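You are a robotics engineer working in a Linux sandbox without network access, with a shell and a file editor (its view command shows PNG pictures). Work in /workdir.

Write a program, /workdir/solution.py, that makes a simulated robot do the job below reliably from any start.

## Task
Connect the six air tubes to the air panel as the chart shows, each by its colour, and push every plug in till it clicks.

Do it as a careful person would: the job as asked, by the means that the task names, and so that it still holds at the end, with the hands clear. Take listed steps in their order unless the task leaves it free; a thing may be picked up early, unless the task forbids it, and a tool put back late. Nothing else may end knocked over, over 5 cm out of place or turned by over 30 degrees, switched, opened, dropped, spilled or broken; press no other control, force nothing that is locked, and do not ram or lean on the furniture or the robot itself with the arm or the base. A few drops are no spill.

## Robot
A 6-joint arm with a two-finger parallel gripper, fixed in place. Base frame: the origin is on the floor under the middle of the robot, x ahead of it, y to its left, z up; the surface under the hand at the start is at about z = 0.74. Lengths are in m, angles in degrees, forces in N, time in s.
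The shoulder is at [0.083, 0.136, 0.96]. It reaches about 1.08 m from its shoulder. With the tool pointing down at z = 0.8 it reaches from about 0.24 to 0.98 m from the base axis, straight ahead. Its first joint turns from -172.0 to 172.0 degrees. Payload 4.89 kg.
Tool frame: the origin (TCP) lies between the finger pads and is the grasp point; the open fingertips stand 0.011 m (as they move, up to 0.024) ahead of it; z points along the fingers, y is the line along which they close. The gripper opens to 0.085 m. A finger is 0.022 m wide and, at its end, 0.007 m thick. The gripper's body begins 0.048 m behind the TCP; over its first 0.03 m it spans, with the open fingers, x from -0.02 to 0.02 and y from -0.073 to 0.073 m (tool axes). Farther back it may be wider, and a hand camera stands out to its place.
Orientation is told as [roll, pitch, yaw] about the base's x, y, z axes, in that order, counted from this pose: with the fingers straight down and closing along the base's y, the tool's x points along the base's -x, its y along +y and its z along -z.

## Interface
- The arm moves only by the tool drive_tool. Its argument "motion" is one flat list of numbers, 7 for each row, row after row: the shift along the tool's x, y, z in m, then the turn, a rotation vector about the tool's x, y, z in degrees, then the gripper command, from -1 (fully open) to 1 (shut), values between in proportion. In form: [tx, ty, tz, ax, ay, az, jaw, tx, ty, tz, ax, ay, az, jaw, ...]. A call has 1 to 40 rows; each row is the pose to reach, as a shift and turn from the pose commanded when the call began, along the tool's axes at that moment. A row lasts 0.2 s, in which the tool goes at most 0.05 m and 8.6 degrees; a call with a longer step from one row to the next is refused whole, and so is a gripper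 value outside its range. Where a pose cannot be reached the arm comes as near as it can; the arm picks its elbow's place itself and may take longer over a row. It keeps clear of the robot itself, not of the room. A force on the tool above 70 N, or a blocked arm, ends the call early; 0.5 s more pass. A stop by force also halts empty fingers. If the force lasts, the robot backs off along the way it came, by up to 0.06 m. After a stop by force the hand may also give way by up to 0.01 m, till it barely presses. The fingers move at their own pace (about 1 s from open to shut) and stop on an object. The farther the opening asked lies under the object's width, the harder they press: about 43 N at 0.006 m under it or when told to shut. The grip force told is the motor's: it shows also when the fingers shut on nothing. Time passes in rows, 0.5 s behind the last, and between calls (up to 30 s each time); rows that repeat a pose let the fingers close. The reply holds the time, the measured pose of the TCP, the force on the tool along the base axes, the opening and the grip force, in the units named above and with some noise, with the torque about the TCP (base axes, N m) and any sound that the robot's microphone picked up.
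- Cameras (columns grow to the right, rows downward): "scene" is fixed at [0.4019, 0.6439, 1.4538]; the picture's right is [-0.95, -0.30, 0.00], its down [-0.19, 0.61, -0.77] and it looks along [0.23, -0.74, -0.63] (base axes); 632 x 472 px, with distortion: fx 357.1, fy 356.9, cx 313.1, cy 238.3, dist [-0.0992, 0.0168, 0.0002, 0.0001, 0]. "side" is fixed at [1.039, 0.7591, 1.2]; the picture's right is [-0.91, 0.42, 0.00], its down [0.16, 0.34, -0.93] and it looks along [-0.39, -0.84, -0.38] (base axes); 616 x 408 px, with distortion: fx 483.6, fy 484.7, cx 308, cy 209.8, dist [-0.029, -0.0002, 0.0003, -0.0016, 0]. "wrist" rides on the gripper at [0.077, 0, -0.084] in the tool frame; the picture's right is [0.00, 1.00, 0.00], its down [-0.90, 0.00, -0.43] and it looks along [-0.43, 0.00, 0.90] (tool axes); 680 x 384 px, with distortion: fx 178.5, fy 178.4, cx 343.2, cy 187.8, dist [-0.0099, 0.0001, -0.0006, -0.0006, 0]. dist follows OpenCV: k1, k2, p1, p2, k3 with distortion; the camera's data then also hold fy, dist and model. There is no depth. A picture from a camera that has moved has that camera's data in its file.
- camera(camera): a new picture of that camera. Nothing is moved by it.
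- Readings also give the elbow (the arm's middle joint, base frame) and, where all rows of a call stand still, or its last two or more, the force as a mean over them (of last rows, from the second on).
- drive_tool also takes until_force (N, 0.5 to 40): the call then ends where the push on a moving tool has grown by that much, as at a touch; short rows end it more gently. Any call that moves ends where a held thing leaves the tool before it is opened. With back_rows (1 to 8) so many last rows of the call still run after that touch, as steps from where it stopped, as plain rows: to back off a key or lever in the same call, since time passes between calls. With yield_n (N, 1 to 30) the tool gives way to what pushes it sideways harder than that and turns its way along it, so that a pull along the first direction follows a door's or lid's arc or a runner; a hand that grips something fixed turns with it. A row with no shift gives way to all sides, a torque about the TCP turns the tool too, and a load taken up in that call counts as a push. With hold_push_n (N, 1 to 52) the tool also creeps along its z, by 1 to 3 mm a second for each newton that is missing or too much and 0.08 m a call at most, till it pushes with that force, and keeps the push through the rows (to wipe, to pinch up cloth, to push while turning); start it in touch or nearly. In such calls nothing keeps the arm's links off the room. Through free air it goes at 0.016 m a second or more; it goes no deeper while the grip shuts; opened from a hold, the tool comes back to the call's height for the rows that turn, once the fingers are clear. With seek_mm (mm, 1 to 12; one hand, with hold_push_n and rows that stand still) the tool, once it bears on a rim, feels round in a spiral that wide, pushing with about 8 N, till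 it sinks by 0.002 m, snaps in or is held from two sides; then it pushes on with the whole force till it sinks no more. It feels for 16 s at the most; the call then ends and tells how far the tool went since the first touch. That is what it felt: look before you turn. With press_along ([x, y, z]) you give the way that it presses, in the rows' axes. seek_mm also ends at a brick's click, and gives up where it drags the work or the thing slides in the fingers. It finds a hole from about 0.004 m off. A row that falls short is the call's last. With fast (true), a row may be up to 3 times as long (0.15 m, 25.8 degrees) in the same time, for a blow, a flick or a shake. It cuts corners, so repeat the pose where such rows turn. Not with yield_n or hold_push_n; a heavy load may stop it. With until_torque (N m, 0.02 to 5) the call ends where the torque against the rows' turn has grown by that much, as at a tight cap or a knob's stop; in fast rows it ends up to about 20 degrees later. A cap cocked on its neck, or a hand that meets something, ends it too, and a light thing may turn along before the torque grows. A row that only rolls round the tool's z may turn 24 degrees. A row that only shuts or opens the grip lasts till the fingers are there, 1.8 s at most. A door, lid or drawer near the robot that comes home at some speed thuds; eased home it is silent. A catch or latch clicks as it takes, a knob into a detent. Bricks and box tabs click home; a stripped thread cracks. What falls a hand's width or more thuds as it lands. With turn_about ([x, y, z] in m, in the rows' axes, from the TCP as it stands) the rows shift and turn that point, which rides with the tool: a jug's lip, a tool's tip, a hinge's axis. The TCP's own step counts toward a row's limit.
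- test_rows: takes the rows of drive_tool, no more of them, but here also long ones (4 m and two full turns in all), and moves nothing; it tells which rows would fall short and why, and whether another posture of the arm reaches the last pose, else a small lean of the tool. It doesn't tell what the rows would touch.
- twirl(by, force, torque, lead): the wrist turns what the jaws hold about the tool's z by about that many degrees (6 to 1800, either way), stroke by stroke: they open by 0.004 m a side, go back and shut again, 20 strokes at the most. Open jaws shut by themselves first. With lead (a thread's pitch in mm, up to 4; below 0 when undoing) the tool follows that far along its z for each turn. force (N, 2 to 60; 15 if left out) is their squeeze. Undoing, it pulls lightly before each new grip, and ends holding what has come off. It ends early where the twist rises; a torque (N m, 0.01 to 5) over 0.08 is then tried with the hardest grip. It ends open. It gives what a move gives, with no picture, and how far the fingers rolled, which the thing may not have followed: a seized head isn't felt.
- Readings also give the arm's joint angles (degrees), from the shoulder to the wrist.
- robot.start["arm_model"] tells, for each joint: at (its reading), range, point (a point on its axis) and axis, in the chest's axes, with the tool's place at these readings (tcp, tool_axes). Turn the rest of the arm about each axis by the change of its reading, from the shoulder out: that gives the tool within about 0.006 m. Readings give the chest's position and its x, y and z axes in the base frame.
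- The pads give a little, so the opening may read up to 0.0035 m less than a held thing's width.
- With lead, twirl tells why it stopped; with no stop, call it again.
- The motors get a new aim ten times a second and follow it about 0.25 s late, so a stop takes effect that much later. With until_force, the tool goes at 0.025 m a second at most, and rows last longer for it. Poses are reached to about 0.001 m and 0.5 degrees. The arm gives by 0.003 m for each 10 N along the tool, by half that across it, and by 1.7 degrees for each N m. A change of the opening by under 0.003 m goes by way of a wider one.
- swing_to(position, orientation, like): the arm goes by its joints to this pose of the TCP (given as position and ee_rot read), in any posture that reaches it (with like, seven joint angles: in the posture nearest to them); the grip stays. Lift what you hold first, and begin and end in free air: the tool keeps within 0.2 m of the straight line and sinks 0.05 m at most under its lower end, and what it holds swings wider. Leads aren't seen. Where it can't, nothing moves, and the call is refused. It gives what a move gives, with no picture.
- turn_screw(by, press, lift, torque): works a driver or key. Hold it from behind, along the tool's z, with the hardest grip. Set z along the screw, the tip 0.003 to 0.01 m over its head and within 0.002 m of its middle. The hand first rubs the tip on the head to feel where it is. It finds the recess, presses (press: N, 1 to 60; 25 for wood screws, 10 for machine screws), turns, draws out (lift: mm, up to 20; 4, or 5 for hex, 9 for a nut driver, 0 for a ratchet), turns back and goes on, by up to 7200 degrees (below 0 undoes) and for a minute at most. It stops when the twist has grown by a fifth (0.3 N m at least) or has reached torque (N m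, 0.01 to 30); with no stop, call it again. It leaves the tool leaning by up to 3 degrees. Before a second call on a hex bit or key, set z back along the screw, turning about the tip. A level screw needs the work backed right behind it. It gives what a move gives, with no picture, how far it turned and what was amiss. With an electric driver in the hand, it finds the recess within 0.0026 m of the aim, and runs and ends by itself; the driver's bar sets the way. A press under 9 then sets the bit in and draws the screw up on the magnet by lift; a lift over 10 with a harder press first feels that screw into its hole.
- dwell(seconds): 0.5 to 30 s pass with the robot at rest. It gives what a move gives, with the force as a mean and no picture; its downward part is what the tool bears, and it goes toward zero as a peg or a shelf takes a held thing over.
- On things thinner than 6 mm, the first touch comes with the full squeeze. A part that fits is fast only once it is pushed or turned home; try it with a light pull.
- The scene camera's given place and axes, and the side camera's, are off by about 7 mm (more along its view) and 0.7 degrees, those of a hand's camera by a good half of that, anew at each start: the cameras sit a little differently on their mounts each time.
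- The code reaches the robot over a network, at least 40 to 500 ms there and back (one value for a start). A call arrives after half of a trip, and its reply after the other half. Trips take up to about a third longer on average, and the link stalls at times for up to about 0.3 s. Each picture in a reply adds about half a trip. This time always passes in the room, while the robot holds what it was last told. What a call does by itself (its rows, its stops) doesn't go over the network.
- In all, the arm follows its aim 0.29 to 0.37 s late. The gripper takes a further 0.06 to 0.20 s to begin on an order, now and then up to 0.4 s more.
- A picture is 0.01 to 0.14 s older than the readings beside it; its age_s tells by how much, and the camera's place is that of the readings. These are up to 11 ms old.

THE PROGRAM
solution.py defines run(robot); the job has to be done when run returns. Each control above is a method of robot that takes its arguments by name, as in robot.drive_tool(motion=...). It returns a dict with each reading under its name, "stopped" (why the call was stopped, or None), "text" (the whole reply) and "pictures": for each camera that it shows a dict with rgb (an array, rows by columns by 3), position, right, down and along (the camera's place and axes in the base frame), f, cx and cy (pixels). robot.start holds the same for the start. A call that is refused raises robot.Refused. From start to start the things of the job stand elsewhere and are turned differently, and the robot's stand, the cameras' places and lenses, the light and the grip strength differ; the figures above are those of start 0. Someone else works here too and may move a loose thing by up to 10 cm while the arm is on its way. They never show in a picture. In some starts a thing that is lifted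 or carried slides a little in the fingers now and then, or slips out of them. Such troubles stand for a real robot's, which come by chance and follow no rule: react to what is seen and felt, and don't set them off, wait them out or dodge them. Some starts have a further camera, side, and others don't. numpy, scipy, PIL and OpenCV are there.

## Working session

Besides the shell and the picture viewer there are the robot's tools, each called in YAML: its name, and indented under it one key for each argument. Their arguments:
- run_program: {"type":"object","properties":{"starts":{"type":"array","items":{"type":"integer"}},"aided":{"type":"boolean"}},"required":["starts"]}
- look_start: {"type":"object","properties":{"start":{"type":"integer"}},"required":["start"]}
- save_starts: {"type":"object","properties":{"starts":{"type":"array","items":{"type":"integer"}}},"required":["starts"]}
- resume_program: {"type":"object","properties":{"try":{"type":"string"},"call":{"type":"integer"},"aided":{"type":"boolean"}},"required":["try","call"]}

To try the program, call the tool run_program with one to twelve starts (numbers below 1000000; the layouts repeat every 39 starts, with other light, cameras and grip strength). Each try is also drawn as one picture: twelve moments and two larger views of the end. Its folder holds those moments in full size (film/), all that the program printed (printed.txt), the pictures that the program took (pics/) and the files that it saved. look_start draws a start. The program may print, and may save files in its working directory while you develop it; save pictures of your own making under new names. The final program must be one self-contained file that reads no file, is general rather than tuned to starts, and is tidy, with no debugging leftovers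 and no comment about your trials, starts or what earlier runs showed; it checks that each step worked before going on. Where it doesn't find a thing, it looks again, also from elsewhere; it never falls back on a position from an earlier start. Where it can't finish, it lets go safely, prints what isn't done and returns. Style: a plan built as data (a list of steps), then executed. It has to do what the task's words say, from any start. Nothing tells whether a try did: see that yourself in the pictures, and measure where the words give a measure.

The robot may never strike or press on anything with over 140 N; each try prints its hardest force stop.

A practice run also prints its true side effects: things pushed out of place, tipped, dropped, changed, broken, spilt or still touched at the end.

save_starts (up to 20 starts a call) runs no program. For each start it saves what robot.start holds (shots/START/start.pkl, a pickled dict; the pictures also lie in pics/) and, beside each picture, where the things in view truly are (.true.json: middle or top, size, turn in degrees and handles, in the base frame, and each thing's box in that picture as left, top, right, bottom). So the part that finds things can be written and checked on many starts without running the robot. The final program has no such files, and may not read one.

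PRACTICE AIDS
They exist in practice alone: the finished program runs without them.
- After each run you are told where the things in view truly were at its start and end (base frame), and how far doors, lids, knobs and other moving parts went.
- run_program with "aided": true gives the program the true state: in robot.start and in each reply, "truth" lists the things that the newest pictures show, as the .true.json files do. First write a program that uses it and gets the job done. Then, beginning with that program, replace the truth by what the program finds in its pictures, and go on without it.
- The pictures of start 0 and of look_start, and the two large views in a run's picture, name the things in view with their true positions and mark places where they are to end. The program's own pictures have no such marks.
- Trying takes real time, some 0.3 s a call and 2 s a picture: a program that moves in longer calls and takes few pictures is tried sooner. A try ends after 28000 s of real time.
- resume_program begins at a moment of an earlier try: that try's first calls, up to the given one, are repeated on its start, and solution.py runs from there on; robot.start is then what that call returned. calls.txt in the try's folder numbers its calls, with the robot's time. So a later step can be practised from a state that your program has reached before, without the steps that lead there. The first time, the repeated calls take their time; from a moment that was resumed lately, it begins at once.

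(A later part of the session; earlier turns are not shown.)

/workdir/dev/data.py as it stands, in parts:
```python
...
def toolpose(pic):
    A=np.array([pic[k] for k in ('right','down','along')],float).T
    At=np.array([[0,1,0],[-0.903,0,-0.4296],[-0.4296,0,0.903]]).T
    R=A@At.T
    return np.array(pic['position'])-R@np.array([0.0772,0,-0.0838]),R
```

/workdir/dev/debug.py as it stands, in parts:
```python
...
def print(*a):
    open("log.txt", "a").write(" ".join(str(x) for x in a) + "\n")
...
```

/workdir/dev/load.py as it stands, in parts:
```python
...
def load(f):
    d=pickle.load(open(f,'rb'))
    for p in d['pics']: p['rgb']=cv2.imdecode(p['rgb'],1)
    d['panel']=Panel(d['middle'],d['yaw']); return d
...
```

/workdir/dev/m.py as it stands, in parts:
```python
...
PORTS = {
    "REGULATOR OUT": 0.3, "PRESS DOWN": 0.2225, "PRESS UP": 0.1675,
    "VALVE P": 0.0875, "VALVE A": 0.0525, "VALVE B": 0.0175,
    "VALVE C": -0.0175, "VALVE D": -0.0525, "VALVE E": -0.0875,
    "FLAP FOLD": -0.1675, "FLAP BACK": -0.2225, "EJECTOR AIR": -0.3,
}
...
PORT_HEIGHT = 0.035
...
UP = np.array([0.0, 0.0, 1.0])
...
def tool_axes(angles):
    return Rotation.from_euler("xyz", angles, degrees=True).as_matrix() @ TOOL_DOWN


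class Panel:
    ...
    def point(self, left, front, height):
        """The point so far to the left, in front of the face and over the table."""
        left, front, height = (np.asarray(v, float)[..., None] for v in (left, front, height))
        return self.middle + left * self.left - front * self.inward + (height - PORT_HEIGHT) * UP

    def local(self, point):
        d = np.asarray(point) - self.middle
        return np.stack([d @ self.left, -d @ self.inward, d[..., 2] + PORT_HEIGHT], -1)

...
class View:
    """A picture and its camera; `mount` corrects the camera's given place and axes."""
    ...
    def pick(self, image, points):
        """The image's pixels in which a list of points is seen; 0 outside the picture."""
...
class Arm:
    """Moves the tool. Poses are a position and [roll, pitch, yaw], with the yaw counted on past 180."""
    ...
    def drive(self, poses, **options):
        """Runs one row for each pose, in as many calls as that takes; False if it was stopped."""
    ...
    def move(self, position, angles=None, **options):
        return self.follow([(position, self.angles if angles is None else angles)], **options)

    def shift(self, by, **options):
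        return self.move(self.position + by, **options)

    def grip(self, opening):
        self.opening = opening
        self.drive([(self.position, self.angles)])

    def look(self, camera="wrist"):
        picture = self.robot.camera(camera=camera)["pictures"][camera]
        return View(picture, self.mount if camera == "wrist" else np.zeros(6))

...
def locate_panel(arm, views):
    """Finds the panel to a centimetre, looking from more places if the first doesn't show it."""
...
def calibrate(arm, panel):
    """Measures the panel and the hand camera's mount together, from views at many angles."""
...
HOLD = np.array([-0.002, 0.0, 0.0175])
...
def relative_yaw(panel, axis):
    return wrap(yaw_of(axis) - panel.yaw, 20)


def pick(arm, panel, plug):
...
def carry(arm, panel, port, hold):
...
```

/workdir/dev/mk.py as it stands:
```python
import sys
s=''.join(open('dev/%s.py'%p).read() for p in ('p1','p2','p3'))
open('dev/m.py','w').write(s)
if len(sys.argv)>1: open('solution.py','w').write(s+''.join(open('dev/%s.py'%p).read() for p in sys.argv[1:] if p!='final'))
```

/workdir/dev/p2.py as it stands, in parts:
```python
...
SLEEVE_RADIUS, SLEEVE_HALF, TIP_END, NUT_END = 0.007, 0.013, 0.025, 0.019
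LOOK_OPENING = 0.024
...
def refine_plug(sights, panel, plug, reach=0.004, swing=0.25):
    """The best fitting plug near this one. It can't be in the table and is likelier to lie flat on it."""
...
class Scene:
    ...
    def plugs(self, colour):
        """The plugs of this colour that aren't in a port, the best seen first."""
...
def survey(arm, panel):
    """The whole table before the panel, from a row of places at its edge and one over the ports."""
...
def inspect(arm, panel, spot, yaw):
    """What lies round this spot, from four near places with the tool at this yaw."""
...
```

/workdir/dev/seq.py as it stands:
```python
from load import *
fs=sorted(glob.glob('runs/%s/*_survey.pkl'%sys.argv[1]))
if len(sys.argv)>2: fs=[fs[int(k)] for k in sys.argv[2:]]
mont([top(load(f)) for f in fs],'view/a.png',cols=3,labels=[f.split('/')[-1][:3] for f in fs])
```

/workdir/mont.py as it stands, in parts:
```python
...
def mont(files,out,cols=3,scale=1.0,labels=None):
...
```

View /workdir/view/a.png

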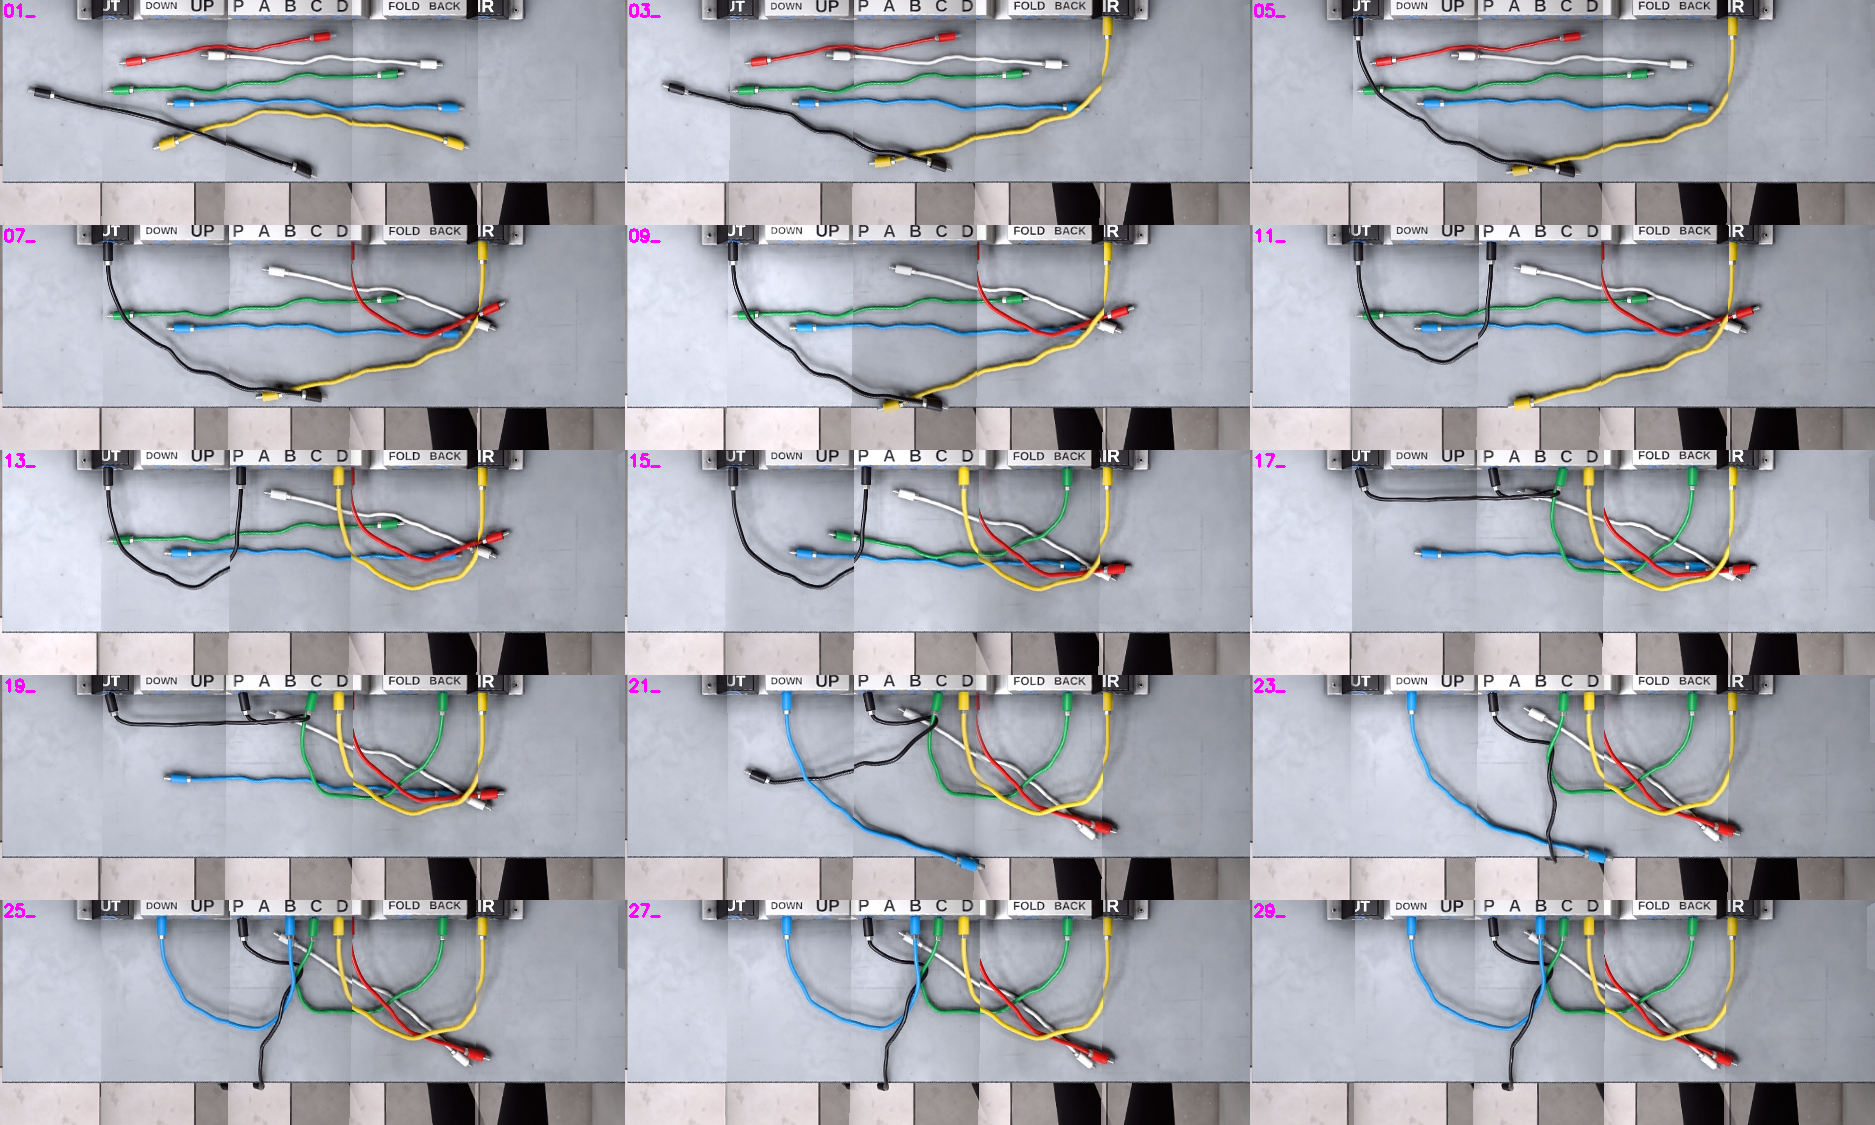

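```bash
cd /workdir
ls runs/010_start1/pics | head -50 | tr '\n' ' '; sed -n 45,62p runs/010_start1/calls.txt | cut -c1-200; cat runs/010_start3/log.txt | grep -v "at port\|eased\|call [0-9]*$" | cut -c1-110 | head -90
```

```text
000_scene.json 000_scene.png 000_side.json 000_side.png 000_wrist.json 000_wrist.png 003_wrist.json 003_wrist.png 006_wrist.json 006_wrist.png 008_wrist.json 008_wrist.png 011_wrist.json 011_wrist.png 013_wrist.json 013_wrist.png 016_wrist.json 016_wrist.png 018_wrist.json 018_wrist.png 021_wrist.json 021_wrist.png 025_wrist.json 025_wrist.png 027_wrist.json 027_wrist.png 030_wrist.json 030_wrist.png 032_wrist.json 032_wrist.png 035_wrist.json 035_wrist.png 037_wrist.json 037_wrist.png 040_wrist.json 040_wrist.png 042_wrist.json 042_wrist.png 045_wrist.json 045_wrist.png 047_wrist.json 047_wrist.png 050_wrist.json 050_wrist.png 052_wrist.json 052_wrist.png 054_wrist.json 054_wrist.png 057_wrist.json 057_wrist.png 45 73.8 s drive_tool
46 74.0 s camera
47 76.2 s drive_tool
48 79.6 s drive_tool
49 81.1 s drive_tool
50 83.3 s drive_tool
51 83.4 s camera
52 88.8 s drive_tool
53 90.2 s drive_tool
54 91.6 s drive_tool
55 91.7 s camera
56 97.1 s drive_tool
57 98.5 s drive_tool
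58 100.2 s drive_tool
59 101.6 s drive_tool
60 103.0 s drive_tool
61 104.9 s drive_tool
62 105.0 s camera
   near fit 0.89 [-127.3  142.1    6.7] yaw -89 pitch -0.8
   down short by 0.9 mm [-0.2  0.4  2.1]
   width 0.014
   carried True [ 0.  -0.5 -0.5] 0.014 [0.4 0.4 0.6]
   pushed: front 12.9 [1.9 9.1 4. ] snap None
   near fit 0.88 [-112.8   97.4    7.3] yaw -89 pitch -1.2
   down short by 0.9 mm [-0.6 -0.2  1.6]
   width 0.014
   carried True [ 0.1 -0.3 -0.1] 0.014 [ 0.  -1.4 -1. ]
   pushed: front 12.7 [ 2.  10.8  3.6] snap None
   near fit 0.76 [272.8  88.2   5.5] yaw 69 pitch -1.0
   down short by 0.7 mm [-0.2 -0.8  1.6]
   width 0.0141
   carried True [ 0.2 -0.2 -0.2] 0.0141 [ 1.4  0.2 -0.2]
   pushed: front 13.7 [-0.6  8.9  2.4] snap None
   near fit 0.89 [116.6 177.    6.6] yaw 90 pitch -0.6
   down short by 0.4 mm [0.4 0.2 0.6]
   width 0.0134
   carried True [ 0.  -0.3 -0.1] 0.0138 [-0.1  0.2  0.3]
   pushed: front 13.8 [-2.5 12.9  3.4] snap None
   near fit 0.87 [ 46.8 164.4   6.6] yaw 93 pitch -0.6
   down short by 1.2 mm [0.  0.2 1. ]
   width 0.0134
   carried True [ 0.5  0.4 -0.5] 0.0134 [1.9 1.4 0.8]
   pushed: front 14.0 [-2.3 13.   4.9] snap None
   near fit 0.77 [-18.2 244.7   5.1] yaw -103 pitch -4.5
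   down short by 1.1 mm [0.3 0.7 0.6]
   width 0.014
   carried True [-0.  -0.1 -0.1] 0.014 [-0.7  1.8  0.7]
   pushed: front 13.2 [1.8 8.6 5.7] None None
   near fit 0.68 [  4.4 180.    6. ] yaw -78 pitch 0.3
   down short by 5.1 mm [-1.1  1.1  1.4]
   width 0.0137
   carried True [-0.  -0.2 -0.2] 0.014 [ 0.2 -0.1  0.9]
   pushed: front 15.6 [ 0.5 13.9  0.3] None None
   near fit 0.86 [-190.6  157.8    6.8] yaw -78 pitch -0.5
   down short by 1.2 mm [0.  0.1 1. ]
   width 0.0134
   carried True [ 0.  -0.3 -0.5] 0.0134 [-0.9  0.1 -1.9]
   pushed: front 11.5 [-1.4  7.9  4.8] snap None
   near fit 0.79 [ 63.9 215.1   6.8] yaw 95 pitch 0.9
   down short by 5.8 mm [-0.5  0.9  0.4]
   width 0.0142
   carried True [ 0.1 -0.4 -0.3] 0.0142 [ 0.3 -0.2 -0.9]
   pushed: front 23.9 [ 0.1  0.  -0.6] None stopped in row 18: the force on the tool changed by as much as was
   near fit 0.77 [-23.6 227.6   5.6] yaw -98 pitch -3.4
   down short by 2.4 mm [-0.8  1.4  0. ]
   width 0.014
   carried True [-0.  -0.  -0.2] 0.014 [-1.1 -1.  -0.4]
   pushed: front 12.6 [1.9 8.6 1.2] snap None
   near fit 0.78 [-21.9 117.1   8.5] yaw 43 pitch 2.9
   down short by 6.9 mm [-0.2 -0.3  1.6]
   width 0.0052
   trouble no plug between the fingers
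   near fit 0.91 [243.4  37.1   7.1] yaw 93 pitch 0.1
   down short by 6.7 mm [-0.2 -0.1  0.5]
   width 0.0136
   carried True [-0.  -0.6 -0.2] 0.0136 [0.1 1.2 0.3]
   pushed: front 14.0 [-0.6  9.6  3.1] snap None
   near fit 0.90 [-129.6   23.3    7.3] yaw -68 pitch 0.5
   down short by 7.5 mm [-1.2  0.   0.3]
   width 0.013
   carried True [ 0.1 -0.5 -0.4] 0.0 [-0.6  0.1  0.3]
   pushed: front 10.4 [0.  2.3 0.5] None None
   near fit 0.85 [-120.7   49.3    7.4] yaw -66 pitch 0.7
   down short by 1.3 mm [0.4 0.2 0.6]
   width 0.0134
   carried True [-3.1 -0.3  0.6] 0.0134 [-0.1 -0.2 -2.1]
   pushed: front 23.5 [-2.1  0.7  1.4] None stopped in row 18: the force on the tool changed by as much as was
left [Step(colour='blue', port='VALVE B'), Step(colour='white', port='PRESS UP'), Step(colour='white', port='V
```

```bash
cd /workdir; python3 dev/seq.py 010_start3 0 1 2 3 4 5 6 7 8 9 10 14; cp view/a.png view/b.png;  python3 dev/seq.py 010_start10 0 1 2 3 4 5 6 7 8 9 13 14
```

```text
(no output)
```

View /workdir/view/a.png

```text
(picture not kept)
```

```bash
cd /workdir; cat > dev/hand.py <<'E'
from load import *
import json,re
ims=[];L=[]
for r in sys.argv[1:]:
    for f in sorted(glob.glob('runs/%s/pics/*_wrist.json'%r)):
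        j=json.load(open(f)); t,R=toolpose(j)
        if t[2]<0.8 :
            ims.append(cv2.resize(cv2.imread(f[:-4]+'png')[140:250,303:383],None,fx=2,fy=2,interpolation=cv2.INTER_CUBIC)); L.append(r[-2:]+' '+f.split('/')[-1][:3])
mont(ims,'view/a.png',cols=12,labels=L)
E
python3 dev/hand.py 010_start1 010_start3 010_start10 010_start8; ls runs/010_start1/pics | wc -l; cat runs/010_start1/pics/057_wrist.json
```

```text
474
{"position": [0.456, -0.2115, 0.9361], "right": [0.4899, -0.8718, -0.0011], "down": [-0.7849, -0.4417, 0.4346], "along": [-0.3794, -0.2121, -0.9006], "f": 178.5, "cx": 343.2, "cy": 187.8, "fy": 178.4, "dist": [-0.0099, 0.0001, -0.0006, -0.0006, 0], "model": "radial", "age_s": 0.022}
```

View /workdir/view/a.png

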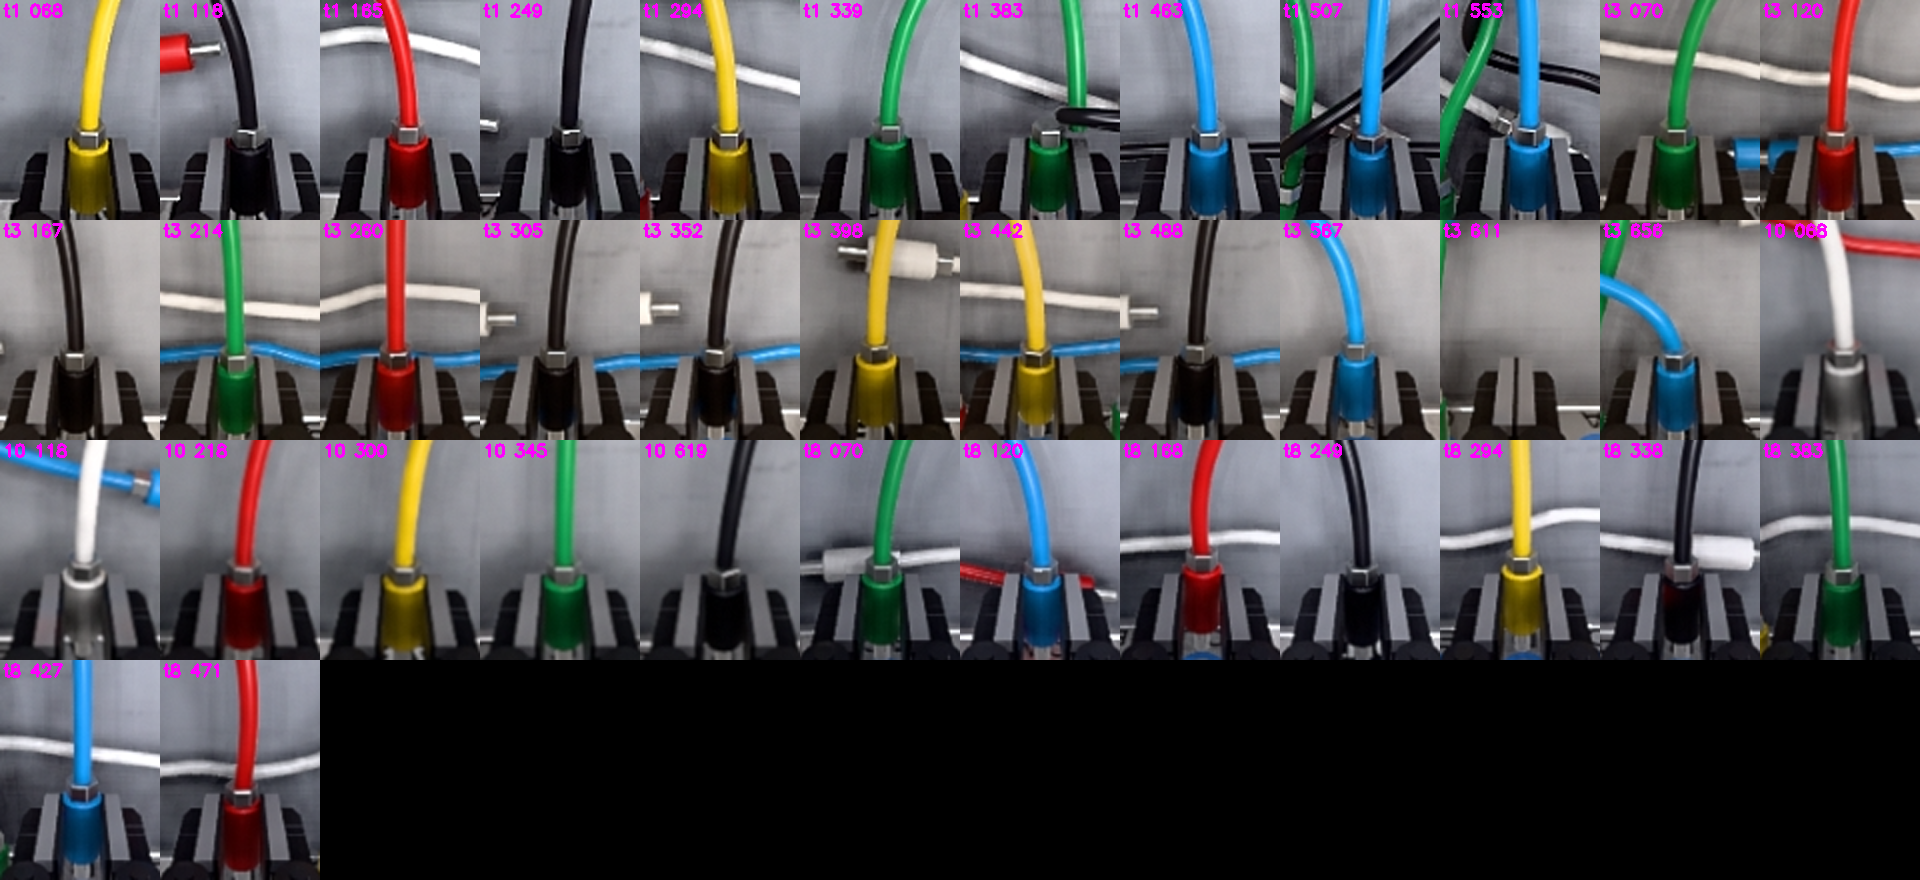

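```bash
cd /workdir; cat > dev/expB.py <<'E'


def _run(robot):
    np.set_printoptions(precision=1, suppress=True)
    arm = Arm(robot)
    panel = locate_panel(arm, [View(picture) for picture in robot.start["pictures"].values()])
    panel = calibrate(arm, panel)
    arm.grip(LOOK_OPENING)
    scene = survey(arm, panel)
    plug = min(scene.plugs("yellow")[:2], key=lambda p: p.axis @ panel.left)
    near = inspect(arm, panel, plug.centre, panel.yaw + relative_yaw(panel, plug.axis))
    plug = refine_plug(near.sights, panel, plug, 0.003, 0.15)
    HOLD[0] = -0.005
    hold = pick(arm, panel, plug)
    print("hold", hold * 1000)
    carry(arm, panel, "FLAP BACK", hold)
    def at(front, dy, dz, pitch, yaw):
        angles = np.array([0, pitch, panel.yaw + yaw]); axes = tool_axes(angles)
        tip = panel.point(PORTS["FLAP BACK"] + dy / 1000, front - TIP_END, PORT_HEIGHT + dz / 1000)
        return tip - axes @ (hold - (TIP_END, 0, 0)), angles
    def state():
        tip = panel.local(arm.position + arm.axes @ (hold - (TIP_END, 0, 0))) * 1000
        return "tip y %.1f front %.1f z %.1f" % (tip[0] + 222.5, tip[1], tip[2] - 35), "F", arm.force @ np.array([panel.left, -panel.inward, UP]).T, "T", np.array(arm.reply["wrist_torque"]) @ panel.left, arm.reply.get("heard"), (arm.reply["stopped"] or "")[:30]
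    mode = round(panel.yaw / 45)
    if mode == -1:
        tests = [(0, 0, 0, 0), (0, 1.5, 0, 0), (0, -1.5, 0, 0), (0, 2.5, 0, 0), (0, -2.5, 0, 0), (0, 3.5, 0, 0), (0, -3.5, 0, 0), (2.5, 0, 0, 0), (-2.5, 0, 0, 0),
                 (0, 0, 6, 0), (0, 0, -6, 0), (0, 0, 12, 0), (0, 0, -12, 0), (0, 0, 0, 10), (0, 0, 20, 0), (0, 0, -20, 0)]
        for t in tests:
            for _ in range(3):
                arm.move(*at(0.031, *t), rest=2)
            s0 = state()[0]
            arm.move(*at(0.018, *t), step=0.001, until_force=15, rest=2)
            print(t, s0, "->", *state())
            arm.shift(-0.014 * panel.inward, step=0.004)
            arm.look()
    else:
        for t in [(0, 0, 0, 0), (0, 4, 0, 0), (0, -4, 0, 0), (3, 3, 0, 0), (0, 6, 0, 0), (0, -6, 10, 0)]:
            for _ in range(2):
                arm.move(*at(0.029, *t), rest=2)
            t0 = arm.reply["time"]
            arm.drive([(arm.position, arm.angles)] * 3, hold_push_n=8, seek_mm=7, press_along=[-1, 0, 0])
            print(t, "%.1f s" % (arm.reply["time"] - t0), *state())
            print("     ", arm.reply["text"][:400].replace("\n", " | "))
            arm.shift(-0.016 * panel.inward, step=0.004)
            print("      back", *state())
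            arm.look()
    for _ in range(3):
        arm.move(*at(0.031, 0, 0, 0, 0), rest=2)
    for front in np.arange(0.027, 0.005, -0.002):
        arm.drive([at(front, 0, 0, 0, 0)] * 3)
        print("cmd %.0f" % (front * 1000), *state())
        if abs(arm.force @ panel.inward) > 30: break
    for k in range(14):
        arm.shift(-0.0025 * panel.inward, rest=2)
        print("pull", *state())
        if arm.reply.get("heard") or k > 5 and abs(arm.force @ panel.inward) < 1: break
    arm.look()
    print("done")
E
python3 dev/mk.py debug expB
```

```text
(no output)
```

run_program:
  starts: [0,17]

```text
start 0: the program ran to its end; ended at 268 s after 175 calls; force stops 0; side effects: air yellow b is still touched; picture: runs/011_start0/film.png
truly, at the start (base frame, m): black air tube middle [0.683, 0.093, 0.743]; black plug middle [0.844, 0.246, 0.747], turned -52.0 degrees; black plug middle [0.523, -0.059, 0.747], turned 135.0 degrees; blue air tube middle [0.724, -0.091, 0.744]; blue plug middle [0.904, 0.029, 0.747], turned -53.0 degrees; blue plug middle [0.532, -0.193, 0.747], turned 121.0 degrees; white air tube middle [0.661, -0.25, 0.776]; white plug middle [0.83, -0.246, 0.805], turned 87.0 degrees; white plug middle [0.496, -0.286, 0.748], turned -76.0 degrees; red air tube middle [0.766, -0.069, 0.748]; red plug middle [0.851, 0.06, 0.747], turned 147.0 degrees; red plug middle [0.691, -0.205, 0.747], turned -29.0 degrees; green air tube middle [0.799, 0.04, 0.743]; green plug middle [0.951, 0.195, 0.747], turned -46.0 degrees; green plug middle [0.647, -0.116, 0.747], turned -48.0 degrees; yellow air tube middle [0.639, -0.048, 0.743]
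truly, at the end (base frame, m): black air tube middle [0.682, 0.095, 0.744]; black plug middle [0.844, 0.246, 0.747], turned 130.0 degrees; black plug middle [0.523, -0.059, 0.747], turned 136.0 degrees; blue air tube middle [0.724, -0.092, 0.744]; blue plug middle [0.905, 0.029, 0.747], turned -53.0 degrees; blue plug middle [0.535, -0.197, 0.747], turned 116.0 degrees; white air tube middle [0.66, -0.251, 0.776]; white plug middle [0.828, -0.245, 0.805], turned 87.0 degrees; white plug middle [0.495, -0.287, 0.748], turned -75.0 degrees; red air tube middle [0.767, -0.07, 0.748]; red plug middle [0.852, 0.059, 0.747], turned 147.0 degrees; red plug middle [0.693, -0.206, 0.747], turned -29.0 degrees; green air tube middle [0.799, 0.04, 0.743]; green plug middle [0.951, 0.195, 0.747], turned -46.0 degrees; green plug middle [0.647, -0.116, 0.747], turned -48.0 degrees; yellow air tube middle [0.578, -0.09, 0.75]
done 282 s

start 17: the program ran to its end; ended at 247 s after 108 calls; force stops 0; side effects: air yellow b is still touched; picture: runs/011_start17/film.png
truly, at the start (base frame, m): black air tube middle [0.417, -0.462, 0.743]; black plug middle [0.638, -0.465, 0.747], turned 94.0 degrees; black plug middle [0.2, -0.429, 0.747], turned -101.0 degrees; blue air tube middle [0.295, -0.635, 0.743]; blue plug middle [0.51, -0.671, 0.747], turned -100.0 degrees; blue plug middle [0.08, -0.6, 0.747], turned -99.0 degrees; white air tube middle [0.236, -0.673, 0.744]; white plug middle [0.408, -0.673, 0.747], turned 94.0 degrees; white plug middle [0.063, -0.674, 0.747], turned -96.0 degrees; red air tube middle [0.452, -0.617, 0.744]; red plug middle [0.606, -0.63, 0.747], turned 88.0 degrees; red plug middle [0.298, -0.603, 0.747],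 turned -96.0 degrees; green air tube middle [0.322, -0.53, 0.743]; green plug middle [0.533, -0.584, 0.747], turned 78.0 degrees; green plug middle [0.112, -0.471, 0.747], turned 71.0 degrees; yellow air tube middle [0.238, -0.563, 0.746]
truly, at the end (base frame, m): black air tube middle [0.417, -0.461, 0.744]; black plug middle [0.638, -0.465, 0.747], turned 93.0 degrees; black plug middle [0.199, -0.429, 0.747], turned -100.0 degrees; blue air tube middle [0.295, -0.635, 0.743]; blue plug middle [0.51, -0.671, 0.747], turned -100.0 degrees; blue plug middle [0.08, -0.6, 0.747], turned -99.0 degrees; white air tube middle [0.236, -0.673, 0.744]; white plug middle [0.408, -0.673, 0.747], turned 94.0 degrees; white plug middle [0.063, -0.674, 0.747], turned -96.0 degrees; red air tube middle [0.452, -0.617, 0.744]; red plug middle [0.606, -0.63, 0.747], turned 88.0 degrees; red plug middle [0.298, -0.603, 0.747], turned -96.0 degrees; green air tube middle [0.322, -0.53, 0.744]; green plug middle [0.533, -0.584, 0.747], turned 77.0 degrees; green plug middle [0.112, -0.471, 0.747], turned 75.0 degrees; yellow air tube middle [0.249, -0.526, 0.751]
done 227 s
```

```bash
cd /workdir; cat runs/011_start0/log.txt; echo; cat runs/011_start17/log.txt
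```

```text
   down short by 1.6 mm [ 0.2 -0.4 -0.2]
   width 0.0139
hold [-6.6  0.  17.5]
   carried True [ 0.3 -0.  -0.4] 0.0139 [-0.9 -1.4  0.9]
   at port [-0.1  0.1 -0.2] [-0.2  0.2 -0.1] [-0.1  0.1  0.1]
(0, 0, 0, 0) tip y 0.1 front 5.9 z 0.2 -> tip y -0.8 front -4.4 z 0.9 F [-0.6  4.   1.5] T 0.007060410667599517 None 
(0, 1.5, 0, 0) tip y 0.9 front 6.1 z 1.7 -> tip y -0.9 front -5.7 z 0.8 F [-2.1  3.6 -0.8] T 0.1060340350390487 None 
(0, -1.5, 0, 0) tip y -0.1 front 6.0 z -2.1 -> tip y 0.5 front -0.5 z -3.0 F [ 0.6  0.7 -0.5] T -0.021209648675033207 None stopped in row 14: the force o
(0, 2.5, 0, 0) tip y 0.6 front 5.8 z 2.3 -> tip y -0.7 front -5.2 z 1.4 F [-2.1  3.2 -1.4] T 0.06362184185704096 None 
(0, -2.5, 0, 0) tip y -0.5 front 5.7 z -2.5 -> tip y 0.8 front -0.6 z -2.9 F [ 0.3 15.   5.3] T -0.007081723171775508 None stopped in row 15: the force o
(0, 3.5, 0, 0) tip y -0.2 front 5.6 z 3.8 -> tip y -0.9 front -5.3 z 2.0 F [-2.5  3.6 -3.8] T 0.19089394224335754 None 
(0, -3.5, 0, 0) tip y -0.5 front 5.6 z -3.0 -> tip y 0.5 front -0.7 z -4.6 F [-0.3 11.7  1.2] T 0.1626238829007248 None 
(2.5, 0, 0, 0) tip y 2.1 front 5.3 z -0.1 -> tip y 2.7 front -0.8 z -1.6 F [-0.   0.4 -0.7] T 0.035344678346349565 None stopped in row 13: the force o
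(-2.5, 0, 0, 0) tip y -1.6 front 6.3 z 0.0 -> tip y -2.1 front -0.5 z -1.1 F [ 0.7 13.9  4.2] T -0.04242640151812507 None stopped in row 16: the force o
(0, 0, 6, 0) tip y 0.5 front 6.2 z -1.1 -> tip y -0.7 front -2.1 z 0.7 F [-0.1 -1.1  0.4] T -0.04243350568618374 None stopped in row 15: the force o
(0, 0, -6, 0) tip y -0.1 front 6.2 z 0.8 -> tip y -0.9 front -5.7 z 0.6 F [-3.5  6.1  3. ] T 0.014120821335199034 None 
(0, 0, 12, 0) tip y -0.4 front 5.2 z 0.5 -> tip y -0.7 front -4.2 z 0.4 F [-5.7  5.8  1.3] T 0.10599851419875539 None 
(0, 0, -12, 0) tip y 0.3 front 5.2 z 0.5 -> tip y -0.7 front -4.3 z 0.4 F [-2.3  7.2  3.3] T -0.01415634217549235 None 
(0, 0, 0, 10) tip y -0.7 front 5.9 z 0.5 -> tip y -0.6 front -5.3 z 0.4 F [-4.9  5.9  1.8] T 0.06360763352092362 None 
(0, 0, 20, 0) tip y 0.5 front 5.9 z 0.7 -> tip y -0.8 front -3.3 z 0.0 F [-1.6  8.5  5. ] T 0.07775687152835731 None 
(0, 0, -20, 0) tip y 0.5 front 5.8 z 0.7 -> tip y -0.8 front -3.4 z 0.6 F [-1.8  9.1  4.6] T -0.049486812185724594 None 
cmd 27 tip y 0.7 front 1.6 z 0.4 F [-0.2 -0.1 -0.3] T 0.0 None 
cmd 25 tip y -0.4 front -0.4 z -0.3 F [ 0.  -0.2  0.2] T 0.035344678346349565 None 
cmd 23 tip y 0.4 front -1.6 z 0.2 F [ 0.  -0.1  0.1] T 0.02121675284309187 None 
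cmd 21 tip y -0.8 front -3.2 z 0.5 F [-2.   2.3 -0.4] T 0.028270059342632724 None 
cmd 19 tip y -0.7 front -5.5 z 0.2 F [-4.1  3.5  0.8] T 0.02116702366668122 None 
cmd 17 tip y -0.9 front -7.6 z 0.2 F [-5.5  8.1  4. ] T 0.02116702366668122 None 
cmd 15 tip y -0.8 front -8.4 z 0.2 F [-7.6 11.   4.2] T 0.09186348452743902 None 
cmd 13 tip y -0.7 front -12.6 z 0.3 F [-10.6  11.2   5.1] T 0.09183506785520437 snap 
cmd 11 tip y -0.7 front -12.7 z 0.3 F [-11.   13.8   5.7] T 0.16960614771967902 None 
cmd 9 tip y -0.5 front -12.8 z -0.1 F [-14.   25.7   8.2] T 0.3605000899630365 None 
cmd 7 tip y -0.7 front -14.9 z -1.1 F [-15.4  32.1   8.2] T 0.5372732108711951 None 
pull tip y -0.6 front -14.9 z -1.1 F [-15.   27.1   7.5] T 0.46654833333820256 None 
pull tip y -0.7 front -14.9 z -1.0 F [-12.4  18.7   6.1] T 0.28273611426662054 None 
pull tip y -0.7 front -14.8 z -0.9 F [-12.8   8.5   2.3] T 0.18374828155905404 None 
pull tip y -0.7 front -14.7 z -0.9 F [-12.5   2.5   0.5] T 0.16960614771967902 None 
pull tip y -0.7 front -14.6 z -0.6 F [-12.5  -4.3  -1.2] T 0.049401562169020634 None 
pull tip y -0.7 front -14.3 z -0.7 F [-12.1 -10.2  -2.3] T -0.05665378537420406 None 
pull tip y -0.5 front -12.0 z -1.0 F [-13.4 -11.8  -2.2] T -0.0354583450352882 None 
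pull tip y -0.2 front -7.3 z -1.2 F [-11.9  -6.1  -1. ] T -0.0707959192135791 None 
pull tip y 0.1 front -4.5 z -0.9 F [-11.4  -2.   -0.7] T -0.028383726031571344 pop 
done

   down short by 2.5 mm [ 0.   0.1 -1.1]
   width 0.0135
hold [-2.7  0.  18. ]
   carried True [-0.  -0.2 -0.3] 0.0135 [1.2 2.6 1.2]
   at port [-0.3 -0.   0.2] [ 0.5 -0.3 -0.8] [-0.1 -0.3  0.4]
(0, 0, 0, 0) 4.5 s tip y 0.2 front -8.1 z 0.5 F [0.8 4.8 2. ] T 0.010027847648909294 None stopped in row 3: it sank and 
      time: 118.7 | position: [0.1172, -0.6802, 0.7937] | ee_rot: [0.2, 0.7, -89.6] | force: [0.7, 1.0, 0.9] | mean force: [0.79, 4.78, 2.01] | wrist_torque: [0.01, -0.03, -0.02] | grip_width: 0.0135 | gripper_force: 33.3 | joint angles: [-96.5, 39.6, 0.0, 90.2, 129.0, 89.9, -7.0] | elbow: [0.0364, -0.2722, 1.2915] | joints allow a turn about the tool's z of: [180.0, -160.0] | the tool went since the first touch: [0.0002, -0
      back tip y 0.0 front 8.0 z -0.7 F [ 0.4 -0.2 -0.4] T -0.029972135112607125 None 
(0, 4, 0, 0) 8.7 s tip y 0.3 front -8.1 z 0.5 F [0.4 6.6 0.6] T 0.04998141047954207 None stopped in row 3: it sank and 
      time: 133.9 | position: [0.1175, -0.6802, 0.7938] | ee_rot: [0.2, 0.8, -90.0] | force: [-0.4, 0.7, 0.5] | mean force: [0.38, 6.61, 0.55] | wrist_torque: [0.05, 0.02, -0.02] | grip_width: 0.0135 | gripper_force: 33.5 | joint angles: [-96.5, 39.6, 0.0, 90.1, 128.9, 89.9, -6.5] | elbow: [0.0347, -0.2694, 1.2866] | joints allow a turn about the tool's z of: [180.0, -160.0] | the tool went since the first touch: [0.0003, -0
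      back tip y 1.2 front 7.8 z -1.1 F [-0.3  0.4 -0.6] T -0.029981419098783855 None 
(0, -4, 0, 0) 9.3 s tip y 0.3 front -7.9 z 0.5 F [0.2 6.7 0.3] T 0.029990703084960584 None stopped in row 3: it sank and 
      time: 149.7 | position: [0.1175, -0.6801, 0.7938] | ee_rot: [0.1, 0.9, -90.0] | force: [0.8, 2.3, 0.7] | mean force: [0.18, 6.67, 0.3] | wrist_torque: [0.03, 0.01, 0.01] | grip_width: 0.0135 | gripper_force: 33.6 | joint angles: [-96.5, 39.6, 0.0, 90.0, 128.7, 90.0, -6.4] | elbow: [0.0365, -0.2681, 1.2874] | joints allow a turn about the tool's z of: [180.0, -160.0] | the tool went since the first touch: [0.0003, -0.00
      back tip y -0.2 front 8.3 z 0.6 F [-0.2 -0.1 -0.6] T -0.029972135112607125 None 
(3, 3, 0, 0) 8.1 s tip y 0.5 front -7.9 z 0.6 F [0.2 6.3 0.4] T -0.02001855935311167 None stopped in row 3: it sank and 
      time: 164.2 | position: [0.1177, -0.6801, 0.794] | ee_rot: [0.3, 1.0, -90.1] | force: [-0.4, 0.0, -0.3] | mean force: [0.24, 6.27, 0.39] | wrist_torque: [-0.02, 0.02, 0.01] | grip_width: 0.0135 | gripper_force: 34.2 | joint angles: [-96.6, 39.6, 0.0, 89.9, 128.5, 89.8, -6.4] | elbow: [0.0338, -0.2706, 1.2861] | joints allow a turn about the tool's z of: [180.0, -160.0] | the tool went since the first touch: [-0.0029, -
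      back tip y -0.4 front 7.9 z -0.6 F [-0.8  0.5  0.2] T 0.019972139422228023 None 
(0, 6, 0, 0) 8.0 s tip y 0.1 front -7.9 z 0.9 F [0.2 6.6 0.4] T 1.8567972353459133e-05 None stopped in row 3: it sank and 
      time: 178.7 | position: [0.1175, -0.6803, 0.7947] | ee_rot: [-0.5, 1.8, -89.9] | force: [1.1, 1.7, 0.1] | mean force: [0.19, 6.58, 0.4] | wrist_torque: [0.0, -0.02, 0.01] | grip_width: 0.0135 | gripper_force: 33.9 | joint angles: [-96.2, 39.9, 0.0, 89.0, 127.1, 90.7, -6.4] | elbow: [0.0369, -0.2728, 1.2875] | joints allow a turn about the tool's z of: [180.0, -160.0] | the tool went since the first touch: [0.0006, -0.0
      back tip y 0.8 front 7.1 z 0.9 F [-0.   1.2 -0.1] T -0.02001855935311167 None 
(0, -6, 10, 0) 18.4 s tip y 0.2 front -6.2 z 0.1 F [0.1 7.9 0.6] T 0.0800463854539165 None 
      time: 203.8 | position: [0.1173, -0.6819, 0.7979] | ee_rot: [0.5, 10.8, -89.9] | force: [1.8, 9.2, 2.0] | mean force: [0.1, 7.92, 0.57] | wrist_torque: [0.08, -0.05, 0.01] | grip_width: 0.0135 | gripper_force: 33.9 | joint angles: [-96.2, 43.3, 0.0, 80.0, 112.5, 90.7, -6.2] | elbow: [0.036, -0.2921, 1.2692] | joints allow a turn about the tool's z of: [180.0, -170.0] | the tool went since the first touch: [0.0003, -0.0
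      back tip y -1.2 front 6.7 z -0.2 F [-0.   0.3 -0.1] T -0.030009271057314043 None 
cmd 27 tip y -0.6 front 3.0 z 0.7 F [ 0.3 -0.1 -0.4] T 0.019981423408404753 None 
cmd 25 tip y 0.2 front -0.8 z -1.1 F [ 0.  0. -0.] T 0.019944287463697835 None 
cmd 23 tip y 0.1 front -1.5 z 0.5 F [-0.   0.  -0.1] T -3.7135944706918267e-05 None 
cmd 21 tip y 0.2 front -3.8 z 0.4 F [0.7 2.7 1.9] T -0.02000927536693494 None 
cmd 19 tip y 0.2 front -4.9 z 0.3 F [-0.4  4.1  1.5] T 0.05001854642424899 None 
cmd 17 tip y 0.2 front -7.7 z 0.4 F [-0.1  7.7  4.8] T 0.02000927536693494 None 
cmd 15 tip y 0.2 front -8.8 z 0.4 F [ 1.4 11.2  7. ] T 0.04003711870622334 None 
cmd 13 tip y 0.3 front -12.8 z 0.2 F [ 1.4 10.   8.3] T -0.009962859745672188 snap 
cmd 11 tip y 0.3 front -12.9 z 0.2 F [ 2.4 12.6  9.8] T 0.03007425896055115 None 
cmd 9 tip y 0.3 front -12.9 z 0.1 F [ 3.  23.  13.2] T 0.23005560479577983 None 
cmd 7 tip y 0.1 front -13.9 z -0.9 F [ 3.9 33.1 13.6] T 0.4700740693372318 None 
pull tip y 0.1 front -14.0 z -0.9 F [ 2.4 28.3 12.3] T 0.4199998189959224 None 
pull tip y 0.2 front -13.9 z -0.8 F [ 2.3 20.1 10.8] T 0.30999986640175226 None 
pull tip y 0.2 front -13.9 z -0.8 F [ 0.8 12.6  8.8] T 0.18002777438535408 None 
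pull tip y 0.3 front -13.8 z -0.7 F [3.3 4.7 7.2] T 0.06006496204551173 None 
pull tip y 0.2 front -13.7 z -0.7 F [ 2.4 -1.9  6.1] T -0.06996283388794683 None 
pull tip y 0.1 front -13.4 z -0.5 F [  4.4 -11.9   4.1] T -0.1699349388332077 None 
pull tip y 0.2 front -11.1 z -0.5 F [  3.5 -12.8   2.5] T -0.13996280372060058 None 
pull tip y 0.2 front -4.8 z -1.0 F [ 2.8 -3.9  4.8] T -0.19000920210337974 pop 
done
```

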